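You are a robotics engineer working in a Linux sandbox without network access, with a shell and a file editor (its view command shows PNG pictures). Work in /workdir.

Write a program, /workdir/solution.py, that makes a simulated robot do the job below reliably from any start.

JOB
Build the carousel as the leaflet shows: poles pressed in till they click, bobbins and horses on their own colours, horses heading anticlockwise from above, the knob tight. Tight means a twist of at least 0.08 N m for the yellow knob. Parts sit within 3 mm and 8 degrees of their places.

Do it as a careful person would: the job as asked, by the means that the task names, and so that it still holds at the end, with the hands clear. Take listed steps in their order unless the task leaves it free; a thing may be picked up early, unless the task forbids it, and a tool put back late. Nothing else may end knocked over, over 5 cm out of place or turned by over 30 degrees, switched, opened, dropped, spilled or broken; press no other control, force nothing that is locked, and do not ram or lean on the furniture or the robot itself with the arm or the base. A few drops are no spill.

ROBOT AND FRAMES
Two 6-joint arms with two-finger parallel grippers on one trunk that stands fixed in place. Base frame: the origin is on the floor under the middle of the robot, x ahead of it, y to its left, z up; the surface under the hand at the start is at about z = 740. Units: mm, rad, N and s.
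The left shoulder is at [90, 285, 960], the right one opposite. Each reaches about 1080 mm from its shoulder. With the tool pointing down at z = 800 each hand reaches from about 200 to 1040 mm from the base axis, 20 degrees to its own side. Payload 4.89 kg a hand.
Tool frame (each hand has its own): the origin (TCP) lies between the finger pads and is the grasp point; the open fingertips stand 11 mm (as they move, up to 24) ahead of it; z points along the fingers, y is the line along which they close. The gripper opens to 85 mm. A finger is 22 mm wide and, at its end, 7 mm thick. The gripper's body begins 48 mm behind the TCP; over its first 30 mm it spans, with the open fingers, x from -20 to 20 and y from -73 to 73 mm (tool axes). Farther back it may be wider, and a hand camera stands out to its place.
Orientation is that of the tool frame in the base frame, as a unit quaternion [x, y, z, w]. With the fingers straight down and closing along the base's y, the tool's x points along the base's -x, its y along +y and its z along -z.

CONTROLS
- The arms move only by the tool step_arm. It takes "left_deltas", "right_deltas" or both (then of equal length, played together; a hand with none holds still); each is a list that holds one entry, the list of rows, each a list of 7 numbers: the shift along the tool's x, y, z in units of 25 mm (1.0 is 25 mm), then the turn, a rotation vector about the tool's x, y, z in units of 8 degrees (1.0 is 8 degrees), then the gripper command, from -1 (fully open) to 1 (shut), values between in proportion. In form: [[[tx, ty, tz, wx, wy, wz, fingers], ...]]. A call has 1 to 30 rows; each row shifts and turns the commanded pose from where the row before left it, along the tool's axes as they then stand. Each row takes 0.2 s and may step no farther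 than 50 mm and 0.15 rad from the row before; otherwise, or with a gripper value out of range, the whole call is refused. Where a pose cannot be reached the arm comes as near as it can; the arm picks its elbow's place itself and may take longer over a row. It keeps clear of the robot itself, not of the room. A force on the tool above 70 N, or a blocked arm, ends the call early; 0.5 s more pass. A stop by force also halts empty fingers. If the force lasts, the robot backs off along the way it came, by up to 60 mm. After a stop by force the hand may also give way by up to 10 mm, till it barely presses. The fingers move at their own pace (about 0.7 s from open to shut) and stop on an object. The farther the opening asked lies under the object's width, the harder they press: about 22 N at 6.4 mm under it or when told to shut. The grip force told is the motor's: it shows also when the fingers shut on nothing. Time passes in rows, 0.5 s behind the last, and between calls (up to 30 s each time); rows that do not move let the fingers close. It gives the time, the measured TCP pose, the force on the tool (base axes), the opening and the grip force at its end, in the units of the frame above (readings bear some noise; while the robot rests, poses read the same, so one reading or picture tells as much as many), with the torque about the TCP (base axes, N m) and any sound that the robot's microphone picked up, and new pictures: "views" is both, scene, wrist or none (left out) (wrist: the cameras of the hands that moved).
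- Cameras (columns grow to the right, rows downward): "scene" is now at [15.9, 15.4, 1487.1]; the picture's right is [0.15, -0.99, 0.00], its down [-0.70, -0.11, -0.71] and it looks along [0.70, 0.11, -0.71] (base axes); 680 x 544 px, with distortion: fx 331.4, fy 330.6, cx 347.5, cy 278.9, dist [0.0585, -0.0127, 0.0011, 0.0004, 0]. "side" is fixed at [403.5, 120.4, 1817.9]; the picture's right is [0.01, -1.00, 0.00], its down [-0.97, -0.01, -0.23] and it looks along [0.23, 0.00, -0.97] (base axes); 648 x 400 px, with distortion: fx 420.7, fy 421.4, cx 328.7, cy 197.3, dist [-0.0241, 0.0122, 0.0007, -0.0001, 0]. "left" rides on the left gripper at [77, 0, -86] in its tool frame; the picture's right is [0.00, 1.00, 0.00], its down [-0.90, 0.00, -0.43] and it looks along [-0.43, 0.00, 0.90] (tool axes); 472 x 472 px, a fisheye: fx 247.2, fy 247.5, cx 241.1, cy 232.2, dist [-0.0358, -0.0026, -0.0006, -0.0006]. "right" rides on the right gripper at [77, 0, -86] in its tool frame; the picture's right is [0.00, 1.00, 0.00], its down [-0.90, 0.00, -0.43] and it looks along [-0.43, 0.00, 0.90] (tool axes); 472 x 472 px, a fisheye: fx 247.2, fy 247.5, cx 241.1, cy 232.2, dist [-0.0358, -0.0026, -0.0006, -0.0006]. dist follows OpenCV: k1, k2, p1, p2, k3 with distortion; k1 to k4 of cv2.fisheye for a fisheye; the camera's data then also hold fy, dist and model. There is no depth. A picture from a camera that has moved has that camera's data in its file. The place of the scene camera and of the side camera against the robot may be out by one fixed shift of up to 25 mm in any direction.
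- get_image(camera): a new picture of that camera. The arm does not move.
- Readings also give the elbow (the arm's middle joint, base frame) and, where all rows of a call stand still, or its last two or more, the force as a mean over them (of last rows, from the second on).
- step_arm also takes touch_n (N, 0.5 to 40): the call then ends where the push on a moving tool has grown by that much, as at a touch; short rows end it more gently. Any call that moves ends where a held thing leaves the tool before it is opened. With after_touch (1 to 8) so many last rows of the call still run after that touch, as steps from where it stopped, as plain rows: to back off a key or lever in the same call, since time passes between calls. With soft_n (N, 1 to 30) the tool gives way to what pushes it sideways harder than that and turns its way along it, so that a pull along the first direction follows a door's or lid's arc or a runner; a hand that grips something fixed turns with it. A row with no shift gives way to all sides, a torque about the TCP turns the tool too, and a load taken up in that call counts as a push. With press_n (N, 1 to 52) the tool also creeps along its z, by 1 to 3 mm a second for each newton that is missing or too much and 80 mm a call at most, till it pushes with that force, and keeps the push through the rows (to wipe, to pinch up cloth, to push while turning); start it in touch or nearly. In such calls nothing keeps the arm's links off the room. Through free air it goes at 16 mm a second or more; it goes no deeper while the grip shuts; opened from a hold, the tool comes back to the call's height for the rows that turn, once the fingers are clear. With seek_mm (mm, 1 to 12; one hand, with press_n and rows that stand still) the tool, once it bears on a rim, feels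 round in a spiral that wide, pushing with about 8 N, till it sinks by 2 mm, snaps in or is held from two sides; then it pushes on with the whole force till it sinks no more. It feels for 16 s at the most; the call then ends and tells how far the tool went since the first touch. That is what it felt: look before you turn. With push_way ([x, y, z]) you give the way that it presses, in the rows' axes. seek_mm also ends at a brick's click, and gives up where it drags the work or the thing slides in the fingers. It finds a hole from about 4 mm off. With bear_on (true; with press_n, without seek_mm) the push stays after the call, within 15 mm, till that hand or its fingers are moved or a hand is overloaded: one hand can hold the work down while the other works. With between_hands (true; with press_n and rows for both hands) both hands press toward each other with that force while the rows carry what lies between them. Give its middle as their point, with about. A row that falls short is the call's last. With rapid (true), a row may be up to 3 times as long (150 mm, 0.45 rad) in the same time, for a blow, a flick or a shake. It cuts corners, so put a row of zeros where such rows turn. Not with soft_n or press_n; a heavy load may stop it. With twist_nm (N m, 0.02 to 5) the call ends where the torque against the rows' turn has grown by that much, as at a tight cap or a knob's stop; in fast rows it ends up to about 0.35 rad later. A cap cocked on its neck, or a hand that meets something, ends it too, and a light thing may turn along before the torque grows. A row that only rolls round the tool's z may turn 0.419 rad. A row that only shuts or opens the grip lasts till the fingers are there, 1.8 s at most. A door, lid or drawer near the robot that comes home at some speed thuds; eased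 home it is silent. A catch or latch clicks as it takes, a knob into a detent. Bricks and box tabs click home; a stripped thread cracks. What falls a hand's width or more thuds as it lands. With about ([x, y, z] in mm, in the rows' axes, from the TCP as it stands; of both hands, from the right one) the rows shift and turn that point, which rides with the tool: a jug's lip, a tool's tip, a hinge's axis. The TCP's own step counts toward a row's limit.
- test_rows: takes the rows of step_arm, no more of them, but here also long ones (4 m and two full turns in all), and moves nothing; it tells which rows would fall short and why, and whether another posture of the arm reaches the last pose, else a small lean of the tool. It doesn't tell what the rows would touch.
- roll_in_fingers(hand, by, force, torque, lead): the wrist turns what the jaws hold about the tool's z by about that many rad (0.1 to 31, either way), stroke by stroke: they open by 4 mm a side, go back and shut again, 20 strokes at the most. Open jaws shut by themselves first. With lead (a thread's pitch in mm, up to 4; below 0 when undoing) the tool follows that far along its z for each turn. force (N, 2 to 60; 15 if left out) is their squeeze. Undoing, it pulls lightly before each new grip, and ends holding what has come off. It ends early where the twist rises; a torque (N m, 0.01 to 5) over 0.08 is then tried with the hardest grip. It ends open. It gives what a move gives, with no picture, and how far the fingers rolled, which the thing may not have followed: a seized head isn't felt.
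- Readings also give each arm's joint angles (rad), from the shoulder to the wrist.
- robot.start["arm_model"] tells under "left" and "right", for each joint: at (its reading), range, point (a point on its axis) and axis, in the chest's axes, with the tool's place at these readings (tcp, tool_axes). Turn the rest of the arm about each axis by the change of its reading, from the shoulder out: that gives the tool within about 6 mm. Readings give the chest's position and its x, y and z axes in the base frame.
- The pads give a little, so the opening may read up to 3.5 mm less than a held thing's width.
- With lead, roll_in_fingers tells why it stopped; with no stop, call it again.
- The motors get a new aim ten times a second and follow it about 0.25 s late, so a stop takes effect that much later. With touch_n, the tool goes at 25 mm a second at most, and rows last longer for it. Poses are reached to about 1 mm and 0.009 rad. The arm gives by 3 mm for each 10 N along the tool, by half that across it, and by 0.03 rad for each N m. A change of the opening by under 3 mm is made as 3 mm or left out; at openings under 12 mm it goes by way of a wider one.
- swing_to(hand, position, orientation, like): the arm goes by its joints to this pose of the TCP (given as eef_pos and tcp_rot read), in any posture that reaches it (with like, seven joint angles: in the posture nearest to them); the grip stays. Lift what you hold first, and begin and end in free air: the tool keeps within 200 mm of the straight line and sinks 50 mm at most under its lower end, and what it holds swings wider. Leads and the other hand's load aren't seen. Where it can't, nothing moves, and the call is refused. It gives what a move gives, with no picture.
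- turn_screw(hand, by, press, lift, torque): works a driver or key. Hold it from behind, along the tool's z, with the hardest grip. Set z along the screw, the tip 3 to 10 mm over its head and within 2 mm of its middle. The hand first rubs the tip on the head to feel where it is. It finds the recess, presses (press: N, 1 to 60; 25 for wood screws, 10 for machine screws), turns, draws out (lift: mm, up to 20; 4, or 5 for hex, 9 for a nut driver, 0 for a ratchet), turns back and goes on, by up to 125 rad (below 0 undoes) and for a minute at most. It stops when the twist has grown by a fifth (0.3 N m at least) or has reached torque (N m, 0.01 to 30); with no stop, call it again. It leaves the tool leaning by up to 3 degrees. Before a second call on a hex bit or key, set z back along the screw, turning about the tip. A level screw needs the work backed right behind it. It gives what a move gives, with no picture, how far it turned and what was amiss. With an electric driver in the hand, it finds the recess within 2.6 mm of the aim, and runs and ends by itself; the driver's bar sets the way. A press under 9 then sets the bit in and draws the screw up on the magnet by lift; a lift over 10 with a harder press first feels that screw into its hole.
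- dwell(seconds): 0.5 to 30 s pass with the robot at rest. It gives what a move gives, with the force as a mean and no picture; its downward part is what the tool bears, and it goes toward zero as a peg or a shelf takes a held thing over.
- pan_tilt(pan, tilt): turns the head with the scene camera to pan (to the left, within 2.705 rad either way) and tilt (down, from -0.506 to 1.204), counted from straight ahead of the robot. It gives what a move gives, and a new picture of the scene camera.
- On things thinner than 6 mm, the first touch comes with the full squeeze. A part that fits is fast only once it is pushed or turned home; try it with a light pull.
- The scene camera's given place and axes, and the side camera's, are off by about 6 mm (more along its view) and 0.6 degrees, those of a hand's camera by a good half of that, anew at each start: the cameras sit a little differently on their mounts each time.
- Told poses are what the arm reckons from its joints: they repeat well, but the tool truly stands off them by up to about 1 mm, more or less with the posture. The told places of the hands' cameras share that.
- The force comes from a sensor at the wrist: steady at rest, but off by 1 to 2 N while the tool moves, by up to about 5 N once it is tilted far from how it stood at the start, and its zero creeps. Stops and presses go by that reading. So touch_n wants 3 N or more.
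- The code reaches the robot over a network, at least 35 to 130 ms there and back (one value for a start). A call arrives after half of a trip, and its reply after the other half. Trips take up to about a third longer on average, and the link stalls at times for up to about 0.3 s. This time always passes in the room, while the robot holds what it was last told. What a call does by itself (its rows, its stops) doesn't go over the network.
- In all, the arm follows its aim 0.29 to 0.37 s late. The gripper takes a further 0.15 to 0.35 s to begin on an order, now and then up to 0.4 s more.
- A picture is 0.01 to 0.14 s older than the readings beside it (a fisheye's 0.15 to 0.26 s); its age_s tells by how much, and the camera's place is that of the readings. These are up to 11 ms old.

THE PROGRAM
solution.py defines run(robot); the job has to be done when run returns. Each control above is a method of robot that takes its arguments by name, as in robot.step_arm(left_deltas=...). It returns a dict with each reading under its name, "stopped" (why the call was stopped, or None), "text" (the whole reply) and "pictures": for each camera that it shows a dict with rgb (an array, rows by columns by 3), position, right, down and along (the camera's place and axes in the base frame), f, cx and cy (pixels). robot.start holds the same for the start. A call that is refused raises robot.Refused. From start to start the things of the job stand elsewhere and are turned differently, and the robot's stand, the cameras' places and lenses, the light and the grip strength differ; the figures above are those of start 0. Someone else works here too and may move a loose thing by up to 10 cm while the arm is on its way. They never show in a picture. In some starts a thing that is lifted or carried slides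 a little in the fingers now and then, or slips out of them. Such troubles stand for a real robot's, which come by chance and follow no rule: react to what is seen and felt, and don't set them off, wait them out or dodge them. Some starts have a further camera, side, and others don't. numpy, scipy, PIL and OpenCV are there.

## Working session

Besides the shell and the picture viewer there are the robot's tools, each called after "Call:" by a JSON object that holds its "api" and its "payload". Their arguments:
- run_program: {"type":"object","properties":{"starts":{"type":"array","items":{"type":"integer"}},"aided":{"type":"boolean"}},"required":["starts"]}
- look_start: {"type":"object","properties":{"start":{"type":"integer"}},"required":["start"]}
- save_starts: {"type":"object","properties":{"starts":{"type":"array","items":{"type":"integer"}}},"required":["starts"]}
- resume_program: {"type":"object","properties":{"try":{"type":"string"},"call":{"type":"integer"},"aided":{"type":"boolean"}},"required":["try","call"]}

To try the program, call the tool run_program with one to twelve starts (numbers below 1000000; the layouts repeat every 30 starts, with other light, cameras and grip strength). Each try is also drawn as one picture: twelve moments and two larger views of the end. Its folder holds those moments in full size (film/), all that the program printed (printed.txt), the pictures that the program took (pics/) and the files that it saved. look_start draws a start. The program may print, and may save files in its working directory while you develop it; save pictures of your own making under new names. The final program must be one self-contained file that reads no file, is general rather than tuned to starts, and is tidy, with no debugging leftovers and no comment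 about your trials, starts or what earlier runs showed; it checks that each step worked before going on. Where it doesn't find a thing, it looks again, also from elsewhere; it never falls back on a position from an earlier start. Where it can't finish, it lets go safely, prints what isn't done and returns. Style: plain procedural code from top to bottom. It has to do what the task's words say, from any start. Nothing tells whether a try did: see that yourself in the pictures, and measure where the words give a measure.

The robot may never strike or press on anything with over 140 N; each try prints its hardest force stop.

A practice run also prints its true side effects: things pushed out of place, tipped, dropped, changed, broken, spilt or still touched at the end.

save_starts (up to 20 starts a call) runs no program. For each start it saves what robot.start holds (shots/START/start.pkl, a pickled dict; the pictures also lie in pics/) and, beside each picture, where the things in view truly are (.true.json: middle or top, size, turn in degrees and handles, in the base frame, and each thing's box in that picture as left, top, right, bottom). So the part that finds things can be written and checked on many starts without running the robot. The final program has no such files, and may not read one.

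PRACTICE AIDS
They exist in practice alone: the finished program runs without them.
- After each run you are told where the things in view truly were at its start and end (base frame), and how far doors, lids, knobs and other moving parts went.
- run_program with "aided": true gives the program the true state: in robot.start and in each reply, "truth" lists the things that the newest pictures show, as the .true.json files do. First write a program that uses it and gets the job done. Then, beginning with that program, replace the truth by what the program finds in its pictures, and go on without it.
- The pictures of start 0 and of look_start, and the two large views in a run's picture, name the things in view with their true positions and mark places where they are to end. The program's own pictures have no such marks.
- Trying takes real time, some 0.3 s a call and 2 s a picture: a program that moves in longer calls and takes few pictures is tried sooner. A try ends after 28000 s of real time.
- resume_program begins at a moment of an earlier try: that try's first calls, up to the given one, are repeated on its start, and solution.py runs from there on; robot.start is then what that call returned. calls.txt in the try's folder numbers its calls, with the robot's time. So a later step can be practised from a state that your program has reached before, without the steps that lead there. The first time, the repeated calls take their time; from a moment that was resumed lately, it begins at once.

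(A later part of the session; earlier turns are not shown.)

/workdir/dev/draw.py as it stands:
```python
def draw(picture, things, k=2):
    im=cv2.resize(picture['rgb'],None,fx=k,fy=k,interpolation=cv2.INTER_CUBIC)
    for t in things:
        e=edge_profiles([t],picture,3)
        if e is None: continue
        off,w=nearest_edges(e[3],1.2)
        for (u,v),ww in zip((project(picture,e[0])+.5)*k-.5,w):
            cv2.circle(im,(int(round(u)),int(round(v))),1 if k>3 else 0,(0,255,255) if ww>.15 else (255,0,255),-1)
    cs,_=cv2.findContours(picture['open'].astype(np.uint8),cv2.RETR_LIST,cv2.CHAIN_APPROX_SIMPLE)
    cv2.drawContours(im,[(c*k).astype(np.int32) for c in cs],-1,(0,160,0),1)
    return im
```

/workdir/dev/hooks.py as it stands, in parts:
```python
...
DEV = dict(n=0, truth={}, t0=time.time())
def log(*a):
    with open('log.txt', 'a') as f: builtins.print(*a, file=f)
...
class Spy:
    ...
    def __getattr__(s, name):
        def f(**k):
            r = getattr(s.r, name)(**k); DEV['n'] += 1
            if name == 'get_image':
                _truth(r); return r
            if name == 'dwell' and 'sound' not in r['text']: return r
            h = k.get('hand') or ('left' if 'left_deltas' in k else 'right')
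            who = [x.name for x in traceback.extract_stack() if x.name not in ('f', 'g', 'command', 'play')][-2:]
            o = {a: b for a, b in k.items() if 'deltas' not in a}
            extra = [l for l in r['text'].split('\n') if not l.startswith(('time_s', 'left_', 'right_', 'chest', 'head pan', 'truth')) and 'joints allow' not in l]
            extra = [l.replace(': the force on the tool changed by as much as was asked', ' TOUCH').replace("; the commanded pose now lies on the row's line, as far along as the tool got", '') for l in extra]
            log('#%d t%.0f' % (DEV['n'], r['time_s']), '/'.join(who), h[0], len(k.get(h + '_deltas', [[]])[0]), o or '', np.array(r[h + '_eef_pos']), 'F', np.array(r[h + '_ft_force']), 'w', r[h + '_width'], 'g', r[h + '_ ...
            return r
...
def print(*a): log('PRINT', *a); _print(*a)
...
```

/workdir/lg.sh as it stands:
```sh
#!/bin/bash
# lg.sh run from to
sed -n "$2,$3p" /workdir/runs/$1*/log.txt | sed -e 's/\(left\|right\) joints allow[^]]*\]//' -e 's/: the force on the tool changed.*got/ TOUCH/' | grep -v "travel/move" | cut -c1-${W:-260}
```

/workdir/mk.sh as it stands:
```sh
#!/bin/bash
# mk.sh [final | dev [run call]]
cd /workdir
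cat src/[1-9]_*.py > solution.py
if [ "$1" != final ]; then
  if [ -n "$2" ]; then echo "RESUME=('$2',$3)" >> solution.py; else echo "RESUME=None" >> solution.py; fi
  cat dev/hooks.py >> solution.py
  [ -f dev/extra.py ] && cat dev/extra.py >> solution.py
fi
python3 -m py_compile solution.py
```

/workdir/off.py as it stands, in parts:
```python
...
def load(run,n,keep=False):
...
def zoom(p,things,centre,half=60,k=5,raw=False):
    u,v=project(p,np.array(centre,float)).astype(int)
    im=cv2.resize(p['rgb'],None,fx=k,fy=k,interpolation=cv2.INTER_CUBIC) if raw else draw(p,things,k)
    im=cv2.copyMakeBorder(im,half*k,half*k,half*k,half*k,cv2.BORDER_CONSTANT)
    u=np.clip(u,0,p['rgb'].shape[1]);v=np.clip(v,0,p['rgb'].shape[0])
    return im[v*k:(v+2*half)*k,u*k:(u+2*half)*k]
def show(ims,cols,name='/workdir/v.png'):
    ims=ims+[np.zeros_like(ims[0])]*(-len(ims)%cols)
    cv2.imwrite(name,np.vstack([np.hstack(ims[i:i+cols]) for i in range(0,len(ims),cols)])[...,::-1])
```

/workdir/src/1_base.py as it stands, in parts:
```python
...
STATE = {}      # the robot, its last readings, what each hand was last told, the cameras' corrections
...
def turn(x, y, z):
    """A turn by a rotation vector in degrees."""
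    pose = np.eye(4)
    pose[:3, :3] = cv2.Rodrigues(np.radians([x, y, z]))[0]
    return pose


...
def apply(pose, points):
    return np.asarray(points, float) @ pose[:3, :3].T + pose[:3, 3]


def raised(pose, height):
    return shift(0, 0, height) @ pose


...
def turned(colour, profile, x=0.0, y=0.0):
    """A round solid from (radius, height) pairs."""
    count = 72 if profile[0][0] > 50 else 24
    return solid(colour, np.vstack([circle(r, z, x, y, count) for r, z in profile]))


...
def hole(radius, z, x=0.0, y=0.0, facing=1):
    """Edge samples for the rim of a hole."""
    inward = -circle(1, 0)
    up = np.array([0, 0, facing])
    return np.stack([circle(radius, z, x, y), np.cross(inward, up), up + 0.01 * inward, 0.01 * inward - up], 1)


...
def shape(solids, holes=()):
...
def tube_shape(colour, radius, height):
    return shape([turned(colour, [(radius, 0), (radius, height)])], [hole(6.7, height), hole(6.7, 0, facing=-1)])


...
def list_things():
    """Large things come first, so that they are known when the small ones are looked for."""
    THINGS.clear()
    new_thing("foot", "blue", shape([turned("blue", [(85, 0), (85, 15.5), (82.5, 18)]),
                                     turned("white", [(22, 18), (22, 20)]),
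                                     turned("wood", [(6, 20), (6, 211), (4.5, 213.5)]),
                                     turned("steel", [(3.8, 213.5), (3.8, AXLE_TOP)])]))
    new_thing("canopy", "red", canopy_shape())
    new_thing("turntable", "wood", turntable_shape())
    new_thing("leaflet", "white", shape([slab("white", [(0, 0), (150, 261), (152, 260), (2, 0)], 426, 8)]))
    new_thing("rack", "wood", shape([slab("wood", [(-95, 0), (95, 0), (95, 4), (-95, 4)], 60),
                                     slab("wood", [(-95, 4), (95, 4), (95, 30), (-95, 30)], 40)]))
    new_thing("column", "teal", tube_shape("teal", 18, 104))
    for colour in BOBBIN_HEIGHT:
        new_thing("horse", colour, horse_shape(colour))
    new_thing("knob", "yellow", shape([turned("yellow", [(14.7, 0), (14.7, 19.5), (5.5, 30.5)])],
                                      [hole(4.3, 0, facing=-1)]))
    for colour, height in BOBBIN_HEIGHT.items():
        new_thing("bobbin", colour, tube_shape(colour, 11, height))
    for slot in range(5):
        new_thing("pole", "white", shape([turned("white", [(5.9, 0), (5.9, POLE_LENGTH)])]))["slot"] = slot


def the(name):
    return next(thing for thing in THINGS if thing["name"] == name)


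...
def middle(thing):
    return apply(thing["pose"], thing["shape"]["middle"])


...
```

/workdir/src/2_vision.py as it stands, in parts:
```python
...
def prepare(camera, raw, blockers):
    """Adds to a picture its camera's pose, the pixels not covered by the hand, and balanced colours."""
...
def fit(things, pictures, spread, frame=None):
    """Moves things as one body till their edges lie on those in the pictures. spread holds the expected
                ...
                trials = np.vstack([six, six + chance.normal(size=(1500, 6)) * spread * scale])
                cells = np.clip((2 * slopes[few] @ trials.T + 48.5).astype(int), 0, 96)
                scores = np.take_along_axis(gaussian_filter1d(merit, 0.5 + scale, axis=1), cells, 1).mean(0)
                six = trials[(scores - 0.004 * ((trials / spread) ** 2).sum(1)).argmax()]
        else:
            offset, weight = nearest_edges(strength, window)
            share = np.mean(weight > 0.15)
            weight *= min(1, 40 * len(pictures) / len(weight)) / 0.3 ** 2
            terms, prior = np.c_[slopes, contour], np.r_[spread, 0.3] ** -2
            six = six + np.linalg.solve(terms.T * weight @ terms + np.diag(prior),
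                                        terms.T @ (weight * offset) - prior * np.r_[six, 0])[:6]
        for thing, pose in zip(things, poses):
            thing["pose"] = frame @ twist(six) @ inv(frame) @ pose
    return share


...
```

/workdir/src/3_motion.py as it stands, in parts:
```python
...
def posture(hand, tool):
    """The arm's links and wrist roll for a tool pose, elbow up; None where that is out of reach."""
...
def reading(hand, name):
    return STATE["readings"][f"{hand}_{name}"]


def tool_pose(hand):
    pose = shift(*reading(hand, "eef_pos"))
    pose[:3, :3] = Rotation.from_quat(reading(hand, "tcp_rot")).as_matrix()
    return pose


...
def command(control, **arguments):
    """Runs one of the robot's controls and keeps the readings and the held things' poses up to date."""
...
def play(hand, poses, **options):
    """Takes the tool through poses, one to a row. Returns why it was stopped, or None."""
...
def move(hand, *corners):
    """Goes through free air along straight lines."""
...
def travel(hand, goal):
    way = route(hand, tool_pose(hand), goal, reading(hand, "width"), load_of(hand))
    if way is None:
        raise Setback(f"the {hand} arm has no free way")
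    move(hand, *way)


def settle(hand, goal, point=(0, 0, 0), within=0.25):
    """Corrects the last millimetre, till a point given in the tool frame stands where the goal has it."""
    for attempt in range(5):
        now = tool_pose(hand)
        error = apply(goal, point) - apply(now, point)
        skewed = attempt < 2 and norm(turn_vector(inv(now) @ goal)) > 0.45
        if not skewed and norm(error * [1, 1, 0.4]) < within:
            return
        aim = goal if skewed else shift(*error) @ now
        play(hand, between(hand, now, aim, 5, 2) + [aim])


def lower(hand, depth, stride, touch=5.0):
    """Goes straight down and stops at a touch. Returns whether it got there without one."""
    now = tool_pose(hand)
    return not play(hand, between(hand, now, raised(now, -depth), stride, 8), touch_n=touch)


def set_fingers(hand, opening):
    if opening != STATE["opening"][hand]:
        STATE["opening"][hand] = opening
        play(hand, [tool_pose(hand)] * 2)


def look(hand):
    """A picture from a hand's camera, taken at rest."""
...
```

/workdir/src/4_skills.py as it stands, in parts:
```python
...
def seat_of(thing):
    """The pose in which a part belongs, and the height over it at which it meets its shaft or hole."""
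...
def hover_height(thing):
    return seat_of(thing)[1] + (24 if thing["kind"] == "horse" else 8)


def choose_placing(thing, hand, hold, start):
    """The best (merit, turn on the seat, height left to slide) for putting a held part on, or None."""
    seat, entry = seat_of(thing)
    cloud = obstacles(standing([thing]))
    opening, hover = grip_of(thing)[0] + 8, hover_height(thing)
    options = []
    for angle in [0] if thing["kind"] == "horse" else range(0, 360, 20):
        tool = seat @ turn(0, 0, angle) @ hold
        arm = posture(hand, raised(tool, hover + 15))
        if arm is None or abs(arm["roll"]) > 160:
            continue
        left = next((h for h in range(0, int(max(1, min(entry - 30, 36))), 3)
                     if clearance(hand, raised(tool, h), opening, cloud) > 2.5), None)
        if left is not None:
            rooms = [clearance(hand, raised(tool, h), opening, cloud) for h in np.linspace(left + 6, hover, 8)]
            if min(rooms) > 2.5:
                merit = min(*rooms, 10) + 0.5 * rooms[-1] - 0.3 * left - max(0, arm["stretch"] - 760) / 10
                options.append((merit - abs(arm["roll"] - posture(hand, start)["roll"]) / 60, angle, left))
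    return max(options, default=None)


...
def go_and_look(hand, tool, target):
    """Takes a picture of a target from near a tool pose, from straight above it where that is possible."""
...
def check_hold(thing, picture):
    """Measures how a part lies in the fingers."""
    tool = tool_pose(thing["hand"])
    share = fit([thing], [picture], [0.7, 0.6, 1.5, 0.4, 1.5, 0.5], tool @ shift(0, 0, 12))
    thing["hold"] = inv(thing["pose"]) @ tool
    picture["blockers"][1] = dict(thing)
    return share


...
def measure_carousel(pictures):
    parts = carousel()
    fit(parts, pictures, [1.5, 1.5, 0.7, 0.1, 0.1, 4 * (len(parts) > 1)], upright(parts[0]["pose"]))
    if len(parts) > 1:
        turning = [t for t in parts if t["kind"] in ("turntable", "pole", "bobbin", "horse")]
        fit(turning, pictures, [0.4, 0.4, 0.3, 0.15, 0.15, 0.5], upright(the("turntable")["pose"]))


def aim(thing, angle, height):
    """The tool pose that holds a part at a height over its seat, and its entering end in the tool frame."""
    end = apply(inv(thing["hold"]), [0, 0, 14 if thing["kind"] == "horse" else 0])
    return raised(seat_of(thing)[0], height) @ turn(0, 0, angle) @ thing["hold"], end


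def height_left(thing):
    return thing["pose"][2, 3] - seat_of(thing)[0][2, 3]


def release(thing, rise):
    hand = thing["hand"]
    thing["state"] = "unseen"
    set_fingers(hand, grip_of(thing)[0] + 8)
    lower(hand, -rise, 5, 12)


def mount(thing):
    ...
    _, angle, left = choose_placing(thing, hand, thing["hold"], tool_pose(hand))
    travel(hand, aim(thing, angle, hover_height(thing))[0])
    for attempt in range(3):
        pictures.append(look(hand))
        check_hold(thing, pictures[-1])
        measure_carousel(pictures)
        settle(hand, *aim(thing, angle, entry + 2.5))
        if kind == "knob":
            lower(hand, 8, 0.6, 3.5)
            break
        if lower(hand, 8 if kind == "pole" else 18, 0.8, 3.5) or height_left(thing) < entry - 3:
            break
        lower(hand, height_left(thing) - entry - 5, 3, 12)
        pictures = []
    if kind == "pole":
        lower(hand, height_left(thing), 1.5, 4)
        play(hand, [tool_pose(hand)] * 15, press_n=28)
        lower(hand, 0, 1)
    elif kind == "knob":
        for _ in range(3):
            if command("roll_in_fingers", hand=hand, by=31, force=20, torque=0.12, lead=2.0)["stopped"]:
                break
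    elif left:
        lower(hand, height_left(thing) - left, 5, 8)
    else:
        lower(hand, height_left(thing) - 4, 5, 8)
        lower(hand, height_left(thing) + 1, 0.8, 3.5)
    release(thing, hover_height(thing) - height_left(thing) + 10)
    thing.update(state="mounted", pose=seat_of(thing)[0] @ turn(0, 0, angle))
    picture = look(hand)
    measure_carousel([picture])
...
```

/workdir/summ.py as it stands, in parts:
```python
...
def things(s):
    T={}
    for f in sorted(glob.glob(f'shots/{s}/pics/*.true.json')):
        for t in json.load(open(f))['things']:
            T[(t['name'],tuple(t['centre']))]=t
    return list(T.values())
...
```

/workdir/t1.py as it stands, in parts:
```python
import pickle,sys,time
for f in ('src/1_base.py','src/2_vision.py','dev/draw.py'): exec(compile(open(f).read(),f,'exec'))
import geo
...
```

View /workdir/v.png

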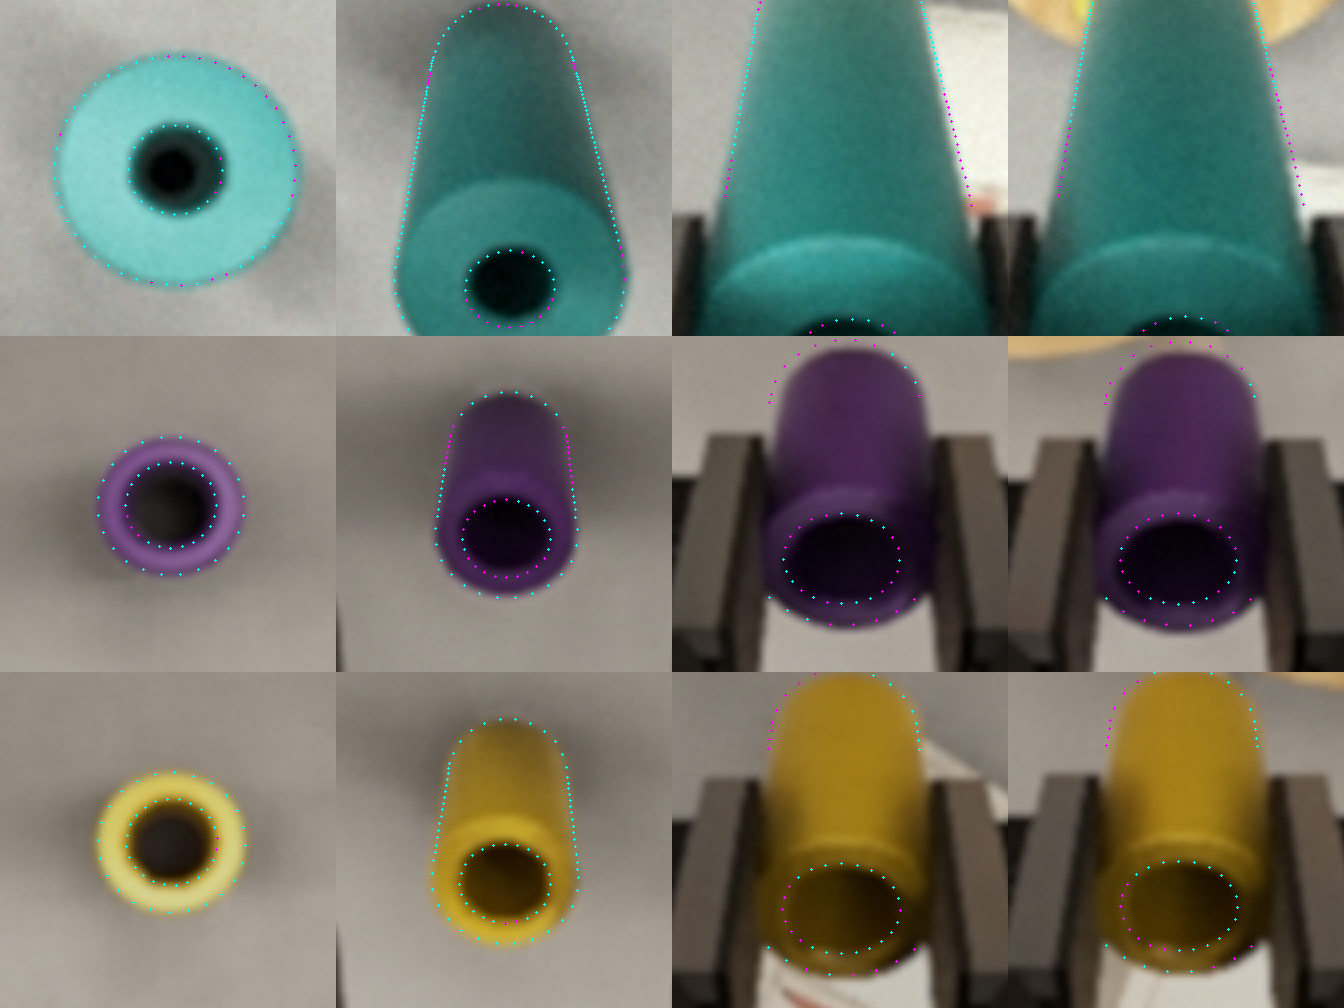

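```bash
cd /workdir && python3 - <<'E'
s=open('src/1_base.py').read()
s=s.replace("[(14.7, 0), (14.7, 19.5), (5.5, 30.5)]","[(12.5, 0), (14.9, 2.4), (14.9, 19), (5.8, 30)]")
s=s.replace('''    return shape([turned(colour, [(radius, 0), (radius, height)])], [hole(6.7, height), hole(6.7, 0, facing=-1)])''','''    profile = [(radius - 0.9, 0), (radius, 0.9), (radius, height - 0.7), (radius - 0.7, height)]
    return shape([turned(colour, profile)], [hole(6.6, height), hole(6.6, 0, facing=-1)])''')
open('src/1_base.py','w').write(s)
s=open('src/2_vision.py').read()
s=s.replace("np.r_[spread, 0.3] ** -2","np.r_[spread, 0.7] ** -2")
open('src/2_vision.py','w').write(s)
s=open('src/4_skills.py').read()
s=s.replace("[0.7, 0.6, 1.5, 0.4, 1.5, 0.5]","[0.4, 0.4, 0.4, 0.2, 0.6, 0.4]")
open('src/4_skills.py','w').write(s)
s=open('dev/hooks.py').read()
s=s.replace("'w', r[h + '_width']","'Mz %.3f' % r[h + '_moment'][2], 'w', r[h + '_width']")
open('dev/hooks.py','w').write(s)
E
cat > dev/extra.py <<'E'
def mount(thing):
    hand = thing["hand"]
    angle = min((a for a in range(0,360,5) if (posture(hand, aim(thing,a,20)[0]) or {'roll':-999})['roll']>-150), key=lambda a: posture(hand, aim(thing,a,20)[0])['roll'])
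    seat, entry = seat_of(thing)
    pictures = [go_and_look(hand, aim(thing, angle, hover_height(thing) + 10)[0], apply(seat, [0, 0, entry]))]
    check_hold(thing, pictures[0]); measure_carousel(pictures)
    travel(hand, aim(thing, angle, hover_height(thing))[0])
    pictures.append(look(hand)); check_hold(thing, pictures[-1]); measure_carousel(pictures)
    settle(hand, *aim(thing, angle, entry + 2.5))
    lower(hand, 10, 0.6, 3.5)
    log('left', height_left(thing), STATE['readings']['text'])
    look(hand)
    for i in range(7):
        now = tool_pose(hand)
        play(hand, [now @ turn(0,0,7.5*(k+1)) for k in range(6)], press_n=4, twist_nm=0.1)
        log('left', height_left(thing), posture(hand, tool_pose(hand)) and posture(hand, tool_pose(hand))['roll'])
    look(hand)
    lower(hand, -4, 0.5, 7)
    command('dwell', seconds=0.5); log(reading(hand,'ft_force'), height_left(thing))
    look(hand)
    lower(hand, 4, 0.5, 3.5)
    for i in range(2):
        r = command("roll_in_fingers", hand=hand, by=31, force=20, torque=0.12, lead=2.0)
        log({k:v for k,v in r.items() if k not in ('truth','pictures','text') and not k.startswith(('left','right','chest'))})
        look(hand)
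    thing['state']='mounted'; STATE['opening'][hand]=40
    lower(hand,-40,5,12); look(hand)
E
./mk.sh dev 011_start3 649
```

```text
(no output)
```

Call:
{"api": "resume_program", "payload": {"try": "011_start3", "call": 649, "aided": true}}

```text
start 3: the program ran to its end; ended at 1395 s after 58 calls; force stops 0; side effects: none; picture: runs/012_start3/film.png
truly, at the start (base frame, mm): carousel foot middle [686.0, 64.0, 853.0], turned -87.0 degrees; carousel turntable middle [716.0, 278.0, 758.0], turned -2.0 degrees; centre column middle [544.0, 479.0, 792.0], turned 22.0 degrees; red bobbin middle [542.0, 88.0, 750.0], turned 119.0 degrees; red horse middle [479.0, 21.0, 769.0], turned -91.0 degrees; yellow bobbin middle [535.0, -260.0, 761.0], turned 132.0 degrees; yellow horse middle [461.0, 241.0, 769.0], turned -103.0 degrees; green bobbin middle [552.0, 38.0, 753.0], turned 49.0 degrees; green horse middle [814.0, 509.0, 769.0], turned -81.0 degrees; purple bobbin middle [612.0, -309.0, 758.0], turned 146.0 degrees; purple horse middle [632.0, 434.0, 769.0], turned -150.0 degrees; orange bobbin middle [578.0, 192.0, 755.0], turned 34.0 degrees; orange horse middle [478.0, 332.0, 769.0], turned -100.0 degrees; striped canopy middle [675.0, -170.0, 766.0], turned -89.0 degrees; white pole middle [737.0, -337.0, 805.0], turned -99.0 degrees; white pole middle [774.0, -343.0, 805.0], turned -99.0 degrees
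truly, at the end (base frame, mm): carousel foot middle [686.0, 63.0, 853.0], turned -88.0 degrees; carousel turntable middle [686.0, 62.0, 777.0], turned -11.0 degrees; centre column middle [686.0, 62.0, 848.0], turned -2.0 degrees; red bobbin middle [672.0, -6.0, 795.0], turned 93.0 degrees; red horse middle [675.0, -7.0, 821.0], turned -14.0 degrees; yellow bobbin middle [747.0, 28.0, 806.0], turned 132.0 degrees; yellow horse middle [747.0, 31.0, 843.0], turned 60.0 degrees; green bobbin middle [736.0, 110.0, 798.0], turned 71.0 degrees; green horse middle [735.0, 112.0, 827.0], turned 133.0 degrees; purple bobbin middle [657.0, 126.0, 803.0], turned -150.0 degrees; purple horse middle [655.0, 126.0, 837.0], turned -154.0 degrees; orange bobbin middle [616.0, 54.0, 801.0], turned 45.0 degrees; orange horse middle [616.0, 52.0, 832.0], turned -82.0 degrees; striped canopy middle [685.0, 63.0, 926.0], turned -78.0 degrees; white pole middle [737.0, 110.0, 832.0], turned -58.0 degrees; white pole middle [656.0, 126.0, 832.0], turned -25.0 degrees
the knob has been moved
```

```bash
cd /workdir && W=420 ./lg.sh 012 1 400 | grep -v "settle\|pick/\|^right_\|^chest"
```

```text
===== knob call 650 real 274
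   grip knob ('left', 'tilt 0', array([-0. ,  0. , 27.6]), 'roll 3') dt 0.3
#653 t1192 go_and_look/move l 14  [815.4 552.9 827.7] F [-1.   0.3  1. ] Mz -0.020 w 49.6 g 0.1 
   fit knob loose 1 pics [655] share 1.00 moved [ 0.5  0.6 -0. ] [ 0. -0.  0.] at [743.  531.7 740. ] lean 0.0 
   search knob 0.93 [796. 448. 740.] lean 0  dt 0.0
   fit knob loose 1 pics [658] share 0.87 moved [ 0.4 -0.   0.1] [-0. -0.  0.] at [796.4 448.  740.1] lean 0.0 
PRINT the knob has been moved
   grip knob ('left', 'tilt 0', array([-0. , -0. , 27.6]), 'roll -2') dt 0.2
#659 t1198 go_and_look/move l 6  [870.4 467.4 828.6] F [-0.7  0.6  0.2] Mz -0.010 w 49.6 g 0.1 
   fit knob loose 1 pics [661] share 1.00 moved [ 1.4 -0.6 -0. ] [0. 0. 0.] at [797.7 447.3 740.1] lean 0.0 
   fit knob loose 1 pics [661, 664] share 0.99 moved [ 0.  -0.1 -1.1] [-0.  0.  0.] at [797.7 447.3 739. ] lean 0.0 
#671 t1216 go_and_look/move l 17  [ 636.   125.3 1011.5] F [-0.2  0.7  0.2] Mz -0.020 w 29.6 g 22.6 
   fit knob held 1 pics [673] share 0.91 moved [-0.8 -1.1 -0.3] [1.1 0.9 0. ] at [635.2 124.9 983.7] lean 1.3 
   fit foot loose 19 pics [673] share 0.93 moved [ 0.2 -2.6 -0.4] [ 0.  0. -0.] at [684.5  61.6 739.6] lean 0.2 TRUE-err [-1.1 -1.4 -0.7] tilt 0
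   fit turntable mounted 16 pics [673] share 0.69 moved [ 0.2 -0.2 -0.1] [ 0.   0.  -0.1] at [684.8  61.6 758.9] lean 0.5 TRUE-err [-1.1 -1.5 -0.1] tilt 0
   fit knob held 1 pics [676] share 0.75 moved [0.  0.1 0.1] [0.7 0.6 0. ] at [684.9  62.  973.1] lean 0.9 
   fit foot loose 19 pics [673, 676] share 0.92 moved [0.  0.1 0.1] [-0.  0.  0.] at [684.5  61.6 739.7] lean 0.2 TRUE-err [-1.1 -1.3 -0.6] tilt 0
   fit turntable mounted 16 pics [673, 676] share 0.75 moved [ 0.1 -0.3 -0. ] [ 0.  -0.   0.2] at [684.9  61.4 759. ] lean 0.5 TRUE-err [-1.  -1.8 -0. ] tilt 0
#679 t1228 mount/lower l 17 {'touch_n': 3.5} [685.1  62.9 989.6] F [-0.4  1.5 -0.1] Mz -0.020 w 29.6 g 22.8 stopped in row 13 (left hand) TOUCH
left 9.009764698400545 time_s: 1229.5
left_eef_pos: [685.1, 62.9, 989.8]
left_tcp_rot: [0.898, -0.44, 0.016, 0.01]
left_ft_force: [-0.5, 1.5, 0.3]
left_mean force: [-0.52, 1.5, 0.2]
left_moment: [-0.06, -0.06, -0.02]
left_width: 29.6
left_finger_force: 22.5
left_joint angles: [0.325, 0.543, 0.0, 1.274, 1.845, 1.548, 2.555]
left_elbow: [265.9, 343.0, 1323.9]
head pan, tilt: [0.002, 0.801]
#683 t1233 install/mount l 6 {'press_n': 4, 'twist_nm': 0.1} [685.2  63.  987.3] F [-0.7  3.5  2.2] Mz 0.000 w 29.6 g 22.2 
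left 6.492164569116198 -101.09943078493338
#684 t1234 install/mount l 6 {'press_n': 4, 'twist_nm': 0.1} [684.8  62.8 987. ] F [-3.7  4.1  3.5] Mz -0.010 w 29.6 g 22.6 
left 6.187686751226806 -56.089044197936396
#685 t1237 install/mount l 6 {'press_n': 4, 'twist_nm': 0.1} [684.8  63.3 986.8] F [-3.5  3.6  3.7] Mz -0.030 w 29.6 g 22.6 
left 6.004907011569458 -10.995328063669206
#686 t1238 install/mount l 6 {'press_n': 4, 'twist_nm': 0.1} [685.   63.9 986.6] F [-0.2  4.6  2.8] Mz -0.010 w 29.6 g 23.2 
left 5.8339642205546625 33.912066943819426
#687 t1240 install/mount l 6 {'press_n': 4, 'twist_nm': 0.1} [685.5  63.2 986.1] F [-0.6  4.3  4.5] Mz 0.010 w 29.6 g 23.0 
left 5.351375067002664 78.92385451324228
#688 t1242 install/mount l 6 {'press_n': 4, 'twist_nm': 0.1} [685.4  63.2 985.8] F [-0.1  3.1  3. ] Mz 0.000 w 29.6 g 22.5 
left 5.048551343540225 123.72854476825917
#689 t1244 install/mount l 6 {'press_n': 4, 'twist_nm': 0.1} [685.4  63.3 985.6] F [0.  2.8 5. ] Mz 0.000 w 29.6 g 23.2 
left 4.836642322720195 168.82723134406768
#692 t1248 mount/lower l 8 {'touch_n': 7} [685.4  63.1 985.7] F [-0.3  3.  -2.4] Mz -0.010 w 29.6 g 22.7 
[-0.3, 3.1, -2.8] 4.927057977776485
#696 t1252 mount/lower l 8 {'touch_n': 3.5} [685.4  63.1 985.8] F [-0.3  1.   1.1] Mz -0.020 w 29.6 g 23.2 stopped in row 8 (left hand) TOUCH
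#698 t1318 install/mount l 0 {'hand': 'left', 'by': 31, 'force': 20, 'torque': 0.12, 'lead': 2.0} [685.2  62.9 980.8] F [-0.6  0.9  0.4] Mz -0.030 w 44.4 g 0.0 fingers rolled: 15.359 | strokes: 6
{'stopped': None, 'time_s': 1318.3, 'head pan, tilt': [0.002, 0.801], 'fingers rolled': 15.359, 'strokes': 6}
#701 t1385 install/mount l 0 {'hand': 'left', 'by': 31, 'force': 20, 'torque': 0.12, 'lead': 2.0} [685.3  63.  976.9] F [-0.6  0.6  0.7] Mz -0.020 w 44.4 g 0.3 fingers rolled: 15.708 | strokes: 6
{'stopped': None, 'time_s': 1385.4, 'head pan, tilt': [0.002, 0.801], 'fingers rolled': 15.708, 'strokes': 6}
#704 t1389 mount/lower l 8 {'touch_n': 12} [ 685.    62.9 1016.8] F [-0.4  0.8  0. ] Mz -0.040 w 40.4 g 0.0 
END real 555 cpu 5
```

```bash
cd /workdir && ls runs/012_start3/snap; tail -12 runs/012_start3/calls.txt; cat > t2.py <<'E'
from off import *
ims=[]
for n in (682,691,695,700,703,706):
    p=load('012',n); t=the('knob'); t['state']='mounted'; p['blockers']=p['blockers'][:1]
    t['pose']=raised(seat_of(t)[0],{682:9,691:5,695:5,700:0,703:-1,706:-1}[n])
    print(n,fit([t],[p],[.2,.2,3,.1,.1,0]),t['pose'][:3,3], tool_pose('left')[:3,3])
    ims.append(zoom(p,[t],middle(t),55,4))
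show(ims,3)
E
python3 t2.py
```

```text
655.pkl
658.pkl
661.pkl
664.pkl
673.pkl
676.pkl
682.pkl
691.pkl
695.pkl
700.pkl
703.pkl
706.pkl
state650.pkl
696 1252.0 s step_arm
697 1253.2 s dwell
698 1318.3 s roll_in_fingers
699 1319.3 s dwell
700 1319.4 s get_image
701 1385.4 s roll_in_fingers
702 1386.5 s dwell
703 1386.5 s get_image
704 1388.8 s step_arm
705 1389.9 s dwell
706 1390.0 s get_image
707 1395.4 s step_arm
682 0.6046511627906976 [684.64  61.75 961.62] [685.1  62.9 989.9]
691 0.3269230769230769 [684.47  60.98 957.05] [685.4  63.2 985.6]
695 0.2830188679245283 [684.46  60.96 957.27] [685.4  63.  985.7]
700 0.5441176470588235 [684.72  60.9  954.06] [685.2  62.9 980.8]
703 0.5441176470588235 [684.73  60.87 951.07] [685.3  63.  976.8]
706 0.7741935483870968 [684.71  60.96 951.83] [ 685.    63.  1016.6]
```

View /workdir/v.png

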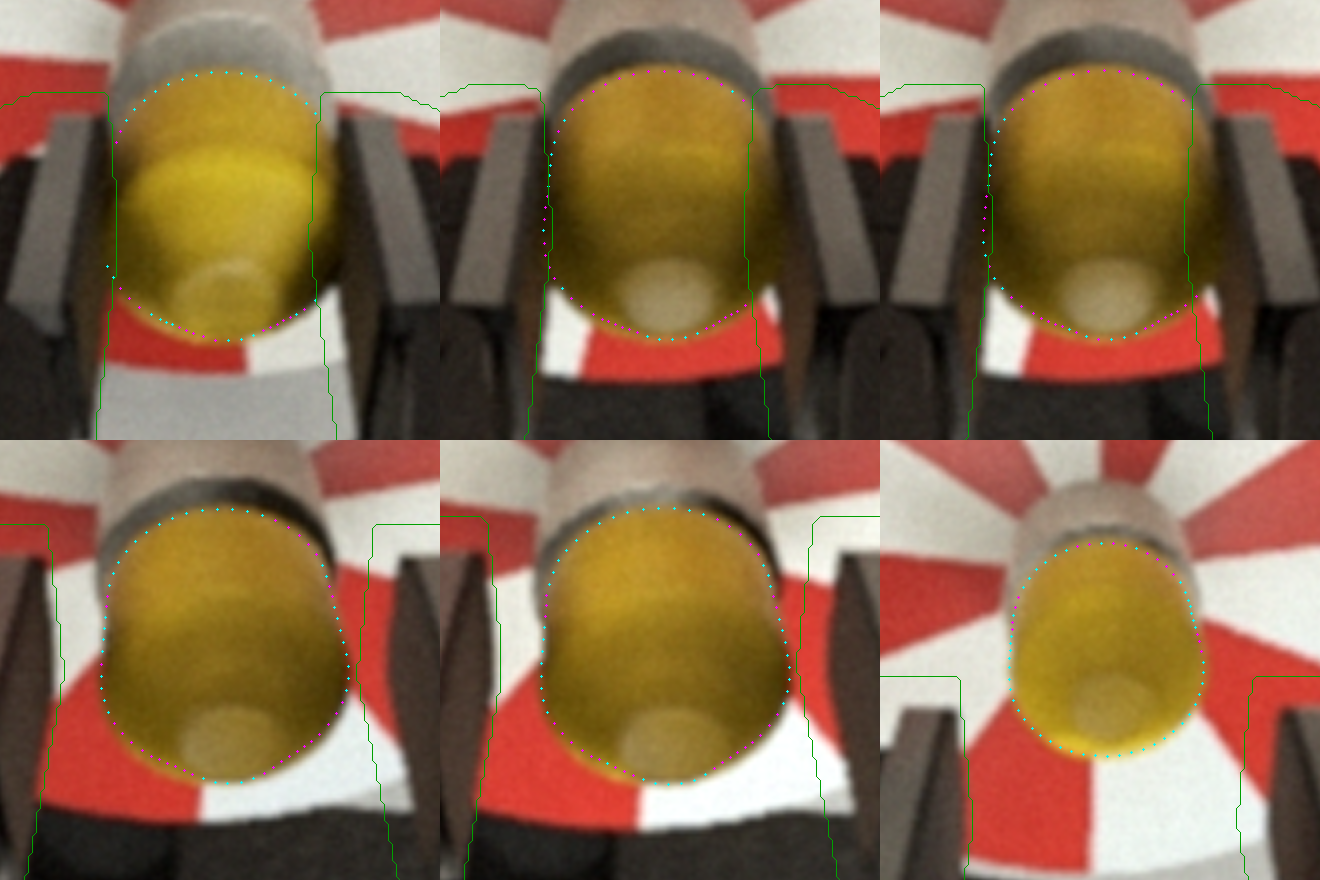

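```bash
cd /workdir && cat > dev/extra.py <<'E'
def build():
    hand='left'; the('knob').update(state='mounted',pose=seat_of(the('knob'))[0]); STATE['opening'][hand]=44
    for i in range(2):
        r = command("roll_in_fingers", hand=hand, by=31, force=20, torque=0.12, lead=1.25)
        log({k:v for k,v in r.items() if k not in ('truth','pictures','text') and not k.startswith(('left','right','chest'))})
        look(hand); log([(x['name'],x['yaw']) for x in DEV['truth'] if 'foot' in x['name'] or 'canopy' in x['name'] or 'turntable' in x['name']])
        if r['stopped']: break
    now=tool_pose(hand); r0=posture(hand,now)['roll']; log('roll',r0)
    move(hand, now@turn(0,0,-30-r0))
    set_fingers(hand, 0); command('dwell',seconds=1); log(STATE['readings']['text'])
    for i in range(12):
        now=tool_pose(hand)
        play(hand,[now@turn(0,0,2),now@turn(0,0,4)])
    look(hand); log([(x['name'],x['yaw']) for x in DEV['truth'] if 'foot' in x['name'] or 'canopy' in x['name'] or 'turntable' in x['name']])
    set_fingers(hand,40)
    lower(hand,-40,5,12); look(hand)
E
./mk.sh dev 011_start3 649
```

```text
(no output)
```

Call:
{"api": "resume_program", "payload": {"try": "012_start3", "call": 703, "aided": true}}

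```text
start 3: the program ran to its end; ended at 1439 s after 25 calls; force stops 0; side effects: none; picture: runs/013_start3/film.png
truly, at the start (base frame, mm): carousel foot middle [686.0, 64.0, 853.0], turned -87.0 degrees; carousel turntable middle [716.0, 278.0, 758.0], turned -2.0 degrees; centre column middle [544.0, 479.0, 792.0], turned 22.0 degrees; red bobbin middle [542.0, 88.0, 750.0], turned 119.0 degrees; red horse middle [479.0, 21.0, 769.0], turned -91.0 degrees; yellow bobbin middle [535.0, -260.0, 761.0], turned 132.0 degrees; yellow horse middle [461.0, 241.0, 769.0], turned -103.0 degrees; green bobbin middle [552.0, 38.0, 753.0], turned 49.0 degrees; green horse middle [814.0, 509.0, 769.0], turned -81.0 degrees; purple bobbin middle [612.0, -309.0, 758.0], turned 146.0 degrees; purple horse middle [632.0, 434.0, 769.0], turned -150.0 degrees; orange bobbin middle [578.0, 192.0, 755.0], turned 34.0 degrees; orange horse middle [478.0, 332.0, 769.0], turned -100.0 degrees; striped canopy middle [675.0, -170.0, 766.0], turned -89.0 degrees; white pole middle [737.0, -337.0, 805.0], turned -99.0 degrees; white pole middle [774.0, -343.0, 805.0], turned -99.0 degrees
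truly, at the end (base frame, mm): carousel foot middle [686.0, 63.0, 853.0], turned -88.0 degrees; carousel turntable middle [686.0, 63.0, 777.0], turned -11.0 degrees; centre column middle [686.0, 63.0, 848.0], turned -2.0 degrees; red bobbin middle [672.0, -6.0, 795.0], turned 93.0 degrees; red horse middle [675.0, -7.0, 821.0], turned -14.0 degrees; yellow bobbin middle [746.0, 28.0, 806.0], turned 132.0 degrees; yellow horse middle [747.0, 31.0, 843.0], turned 60.0 degrees; green bobbin middle [736.0, 110.0, 798.0], turned 71.0 degrees; green horse middle [735.0, 112.0, 827.0], turned 132.0 degrees; purple bobbin middle [657.0, 126.0, 803.0], turned -150.0 degrees; purple horse middle [655.0, 126.0, 837.0], turned -154.0 degrees; orange bobbin middle [615.0, 55.0, 801.0], turned 44.0 degrees; orange horse middle [616.0, 52.0, 832.0], turned -83.0 degrees; striped canopy middle [685.0, 63.0, 926.0], turned -78.0 degrees; white pole middle [657.0, 126.0, 832.0], turned -26.0 degrees; white pole middle [616.0, 55.0, 832.0], turned -53.0 degrees
```

```bash
cd /workdir && W=520 ./lg.sh 013 1 400 | grep -v "settle\|pick/\|^right_\|^chest"
```

```text
#651 t1412 run/build l 0 {'hand': 'left', 'by': 31, 'force': 20, 'torque': 0.12, 'lead': 1.25} [685.4  63.3 977.1] F [-0.5  0.6  0.9] Mz -0.020 w 44.4 g 0.0 fingers rolled: 1.379 | strokes: 3 | stopped: the twist at the wrist rose to the torque asked for
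{'stopped': 'the twist at the wrist rose to the torque asked for', 'time_s': 1411.7, 'head pan, tilt': [0.002, 0.801], 'fingers rolled': 1.379, 'strokes': 3}
[('carousel foot', -88.0), ('carousel turntable', -11.0), ('striped canopy', -78.0)]
roll 55.563768097558935
#654 t1416 build/move l 13  [685.4  63.  977.2] F [-0.9  0.8  0.5] Mz 0.000 w 44.4 g 0.1 
#655 t1418 build/set_fingers l 2  [685.4  63.1 977.3] F [-0.6  0.4  0.8] Mz 0.010 w 30.0 g 22.6 
time_s: 1419.4
left_eef_pos: [685.4, 63.1, 977.3]
left_tcp_rot: [-0.1, 0.995, -0.019, 0.005]
left_ft_force: [-0.1, 0.4, 0.9]
left_mean force: [-0.41, 0.42, 0.86]
left_moment: [0.05, -0.07, -0.01]
left_width: 30.0
left_finger_force: 22.5
left_joint angles: [0.321, 0.552, 0.0, 1.293, 1.869, 1.541, 0.522]
left_elbow: [268.9, 342.9, 1322.0]
head pan, tilt: [0.002, 0.801]
#657 t1420 run/build l 2  [685.2  63.1 977.3] F [-0.3  0.2  0.9] Mz 0.040 w 30.0 g 23.0 
#658 t1422 run/build l 2  [685.7  63.2 977.3] F [ 1.1 -0.2  0.6] Mz 0.050 w 29.6 g 23.0 
#659 t1423 run/build l 2  [685.8  63.1 977.2] F [0.3 0.1 0.8] Mz 0.090 w 29.6 g 22.9 
#660 t1424 run/build l 2  [685.3  63.1 977.2] F [-1.4  0.2  1. ] Mz 0.170 w 29.6 g 22.7 
#661 t1425 run/build l 2  [685.3  63.1 977.3] F [0.  0.  0.7] Mz 0.270 w 29.6 g 22.7 
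#662 t1426 run/build l 2  [685.8  63.1 977.3] F [ 0.3 -0.4  0.7] Mz 0.180 w 29.6 g 22.8 
#663 t1427 run/build l 2  [685.9  63.  977.2] F [ 0.2 -0.1  0.6] Mz 0.190 w 30.0 g 22.6 
#664 t1428 run/build l 2  [685.4  63.2 977.2] F [-0.6  0.9  0.6] Mz 0.170 w 30.0 g 23.2 
#665 t1430 run/build l 2  [685.4  63.2 977.2] F [-0.2  0.3  0.8] Mz 0.110 w 30.0 g 22.7 
#666 t1431 run/build l 2  [685.4  63.  977.2] F [0.  0.3 0.8] Mz 0.090 w 29.6 g 23.1 
#667 t1432 run/build l 2  [685.3  63.1 977.2] F [-0.6  0.3  0.8] Mz 0.080 w 29.6 g 23.4 
#668 t1433 run/build l 2  [685.4  63.1 977.2] F [-1.   0.1  0.5] Mz 0.070 w 29.6 g 22.4 
[('carousel foot', -88.0), ('carousel turntable', -11.0), ('striped canopy', -78.0)]
#671 t1436 build/set_fingers l 2  [685.4  63.  977.3] F [-0.9  0.6  0.7] Mz -0.020 w 40.4 g 0.1 
#672 t1438 build/lower l 8 {'touch_n': 12} [ 685.2   62.8 1017.1] F [-0.4  0.7  0.4] Mz -0.050 w 40.4 g 0.0 
END real 354 cpu 1
```

```bash
cd /workdir && cat summ.py | head -20; cat > t2.py <<'E'
from summ import things
import numpy as np
for s in range(30):
    T=things(s); T=T if isinstance(T,list) else list(T.values())
    g=lambda n:[np.array(t['centre'][:2]) for t in T if n in t['name']]
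    d=lambda p:(int(np.hypot(*(p-[60,420]))),int(np.hypot(*(p-[60,-420]))))
    f=g('foot')[0]
    print(s,'foot',f.astype(int),d(f),'tt',d(g('turntable')[0]),'can',d(g('canopy')[0]),'col',d(g('column')[0]) if g('column') else None,'pole',max(d(p)[1] for p in g('pole')),'H',[min(d(p)) for p in g('horse')],'B',[min(d(p)) for p in g('bobbin')])
E
python3 t2.py | tail -30
```

```text
import json,glob,pickle,sys
def things(s):
    T={}
    for f in sorted(glob.glob(f'shots/{s}/pics/*.true.json')):
        for t in json.load(open(f))['things']:
            T[(t['name'],tuple(t['centre']))]=t
    return list(T.values())
if __name__=='__main__':
  for s in range(30):
    T=things(s)
    d=pickle.load(open(f'shots/{s}/start.pkl','rb'))
    g=lambda n:[t for t in T if n in t['name']]
    f=lambda t:'(%d,%d)'%tuple(t['centre'][:2])
    print(s,'side' in d['pictures'],'z',T[0]['foot_top_z'][0],'foot',[f(t) for t in g('foot')],'tt',[f(t) for t in g('turnt')],'can',[f(t) for t in g('canopy')],'col',[f(t) for t in g('column')],'pole',len(g('pole')),[f(t) for t in g('pole')][:1],'H',len(g('horse')),'B',[(t['name'][0],int(t['size'][2])) for t in g('bobbin')])
  import collections
  C=collections.Counter()
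  for s in range(30):
    for t in things(s):
        if 'bobbin' not in t['name']: C[(t['name'],tuple(t['size']))]+=1
  for k in sorted(C): print(k,C[k])
0 foot [744  40] (782, 824) tt (705, 1001) can (931, 758) col (507, 998) pole 622 H [635, 484, 490, 610, 568] B [533, 677, 530, 642, 614]
1 foot [680 -85] (799, 704) tt (736, 901) can (892, 555) col (560, 906) pole 699 H [545, 598, 431, 538, 501] B [837, 437, 618, 514, 499]
2 foot [688  21] (744, 767) tt (701, 932) can (874, 656) col (584, 801) pole 674 H [521, 551, 496, 659, 594] B [873, 529, 526, 456, 505]
3 foot [686  64] (720, 791) tt (671, 957) can (852, 663) col (487, 1021) pole 718 H [578, 439, 759, 572, 427] B [585, 501, 622, 563, 565]
4 foot [738  52] (771, 826) tt (721, 1003) can (928, 764) col (671, 1100) pole 649 H [543, 604, 506, 608, 639] B [599, 485, 449, 594, 683]
5 foot [ 776 -150] (915, 765) tt (700, 795) can (1000, 634) col (519, 611) pole 575 H [547, 377, 640, 569, 482] B [532, 440, 378, 421, 371]
6 foot [625  89] (654, 760) tt (639, 947) can (801, 651) col (412, 991) pole 502 H [506, 506, 527, 800, 681] B [481, 727, 397, 518, 494]
7 foot [645 -87] (774, 673) tt (717, 874) can (963, 635) col (568, 797) pole 622 H [577, 864, 548, 487, 528] B [488, 524, 488, 526, 504]
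8 foot [784 -90] (885, 795) tt (787, 907) can (1040, 752) col (631, 940) pole 641 H [825, 632, 542, 567, 553] B [548, 528, 668, 509, 580]
9 foot [703   5] (765, 770) tt (658, 909) can (990, 748) col (533, 1005) pole 592 H [486, 601, 434, 543, 422] B [466, 547, 508, 548, 659]
10 foot [ 728 -140] (871, 724) tt (776, 891) can (1101, 787) col (706, 1055) pole 649 H [509, 530, 599, 565, 750] B [564, 713, 583, 519, 582]
11 foot [620 -38] (723, 677) tt (576, 853) can (882, 581) col (316, 867) pole 520 H [483, 596, 495, 500, 494] B [321, 404, 369, 427, 440]
12 foot [709  10] (767, 778) tt (698, 919) can (1008, 819) col (778, 1105) pole 639 H [556, 650, 642, 562, 528] B [619, 508, 507, 486, 604]
13 foot [698  15] (755, 772) tt (724, 997) can (1051, 980) col (773, 1151) pole 645 H [583, 623, 513, 540, 492] B [662, 838, 774, 662, 611]
14 foot [ 803 -102] (908, 808) tt (757, 899) can (1081, 799) col (596, 856) pole 694 H [596, 667, 675, 542, 746] B [715, 568, 592, 654, 577]
15 foot [736 -32] (813, 779) tt (698, 925) can (996, 763) col (602, 724) pole 616 H [584, 657, 465, 544, 530] B [625, 577, 641, 632, 513]
16 foot [ 696 -100] (821, 711) tt (672, 828) can (1040, 743) col (628, 1032) pole 475 H [410, 475, 498, 454, 529] B [392, 461, 373, 374, 414]
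17 foot [753 -58] (841, 781) tt (756, 953) can (1063, 781) col (759, 1091) pole 766 H [557, 547, 683, 613, 649] B [471, 624, 604, 632, 564]
18 foot [796 -94] (897, 804) tt (804, 958) can (1037, 739) col (863, 1174) pole 698 H [596, 620, 572, 580, 702] B [604, 695, 556, 919, 657]
19 foot [696 -40] (784, 740) tt (652, 902) can (911, 622) col (464, 850) pole 592 H [560, 560, 502, 598, 606] B [551, 620, 565, 467, 627]
20 foot [618   6] (694, 702) tt (628, 902) can (874, 648) col (674, 1111) pole 466 H [451, 510, 413, 547, 486] B [515, 504, 800, 763, 483]
21 foot [ 780 -135] (909, 774) tt (794, 906) can (1198, 921) col (878, 1147) pole 645 H [576, 647, 685, 686, 589] B [514, 744, 681, 593, 564]
22 foot [623  28] (686, 719) tt (647, 964) can (841, 627) col (477, 1053) pole 607 H [508, 422, 576, 563, 479] B [818, 442, 454, 402, 406]
23 foot [757 -40] (835, 793) tt (727, 917) can (955, 691) col (632, 1079) pole 649 H [612, 580, 700, 616, 793] B [515, 547, 544, 486, 656]
24 foot [694  21] (749, 772) tt (678, 939) can (896, 699) col (673, 1160) pole 523 H [557, 508, 465, 483, 736] B [625, 415, 540, 587, 524]
25 foot [810 -42] (880, 839) tt (788, 971) can (982, 721) col (543, 921) pole 684 H [605, 626, 579, 694, 785] B [508, 559, 693, 558, 576]
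26 foot [580 -85] (724, 618) tt (604, 859) can (948, 614) col (641, 1036) pole 486 H [454, 745, 447, 438, 339] B [449, 366, 514, 324, 395]
27 foot [668  36] (719, 760) tt (639, 909) can (935, 754) col (538, 974) pole 542 H [478, 587, 429, 500, 460] B [427, 524, 585, 474, 557]
28 foot [ 639 -108] (783, 657) tt (747, 919) can (1091, 886) col (606, 1043) pole 641 H [570, 892, 832, 542, 622] B [647, 578, 525, 519, 518]
29 foot [700 -81] (812, 724) tt (691, 890) can (1082, 891) col (484, 951) pole 656 H [535, 454, 637, 587, 634] B [561, 574, 520, 408, 487]
```

```bash
cd /workdir && python3 - <<'E'
s=open('src/4_skills.py').read()
s=s.replace('''        lower(hand, height_left(thing), 1.5, 4)
        play(hand, [tool_pose(hand)] * 15, press_n=28)
        lower(hand, 0, 1)
''','''        lower(hand, height_left(thing) - 4, 2, 8)
        for _ in range(6):
            lower(hand, 2, 0.7, 30)
            if "snap" in STATE["readings"]["text"]:
                break
''')
s=s.replace('''        for _ in range(3):
            if command("roll_in_fingers", hand=hand, by=31, force=20, torque=0.12, lead=2.0)["stopped"]:
                break
''','''        now = tool_pose(hand)
        play(hand, [now @ turn(0, 0, a) for a in np.arange(8, 165 - posture(hand, now)["roll"], 8)], press_n=4, twist_nm=0.1)
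        lower(hand, -4, 0.5, 9)
        lower(hand, 2.5, 0.5, 9)
        for _ in range(5):
            if command("roll_in_fingers", hand=hand, by=31, force=20, torque=0.15, lead=1.25)["stopped"]:
                break
''')
s=s.replace('''                options.append((merit - abs(arm["roll"] - posture(hand, start)["roll"]) / 60, angle, left))''','''                wanted = -160 if thing["kind"] == "knob" else posture(hand, start)["roll"]
                options.append((merit - abs(arm["roll"] - wanted) / 60, angle, left))''')
s=s.replace("lower(hand, 8, 0.6, 3.5)\n            break","lower(hand, 10, 0.6, 3.5)\n            if height_left(thing) < entry - 1.5:\n                break\n            lower(hand, -6, 3, 12)\n            continue")
s=s.replace("    lower(hand, -rise, 5, 12)\n","    move(hand, raised(tool_pose(hand), rise))\n")
open('src/4_skills.py','w').write(s)
s=open('src/3_motion.py').read()
s=s.replace("within=0.25","within=0.45").replace("for attempt in range(5):\n        now","for attempt in range(4):\n        now")
open('src/3_motion.py','w').write(s)
E
cat > dev/extra.py <<'E'
_install=install
def install(thing):
    try: _install(thing)
    except Exception as e:
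        log('EXC',traceback.format_exc()[-500:])
        h=thing.get('hand')
        if h:
            for i in range(3):
                command('dwell',seconds=1); look(h); prepare('scene',STATE['robot'].get_image(camera='scene')['pictures']['scene'],[]); log([ (x['name'],x['centre'],x['tilt']) for x in DEV['truth'] if thing['name'] in x['name']])
        if thing['state']=='held' or thing['kind'] in ('turntable','pole'): raise
        thing['state']='unseen'
E
./mk.sh dev
```

```text
(no output)
```

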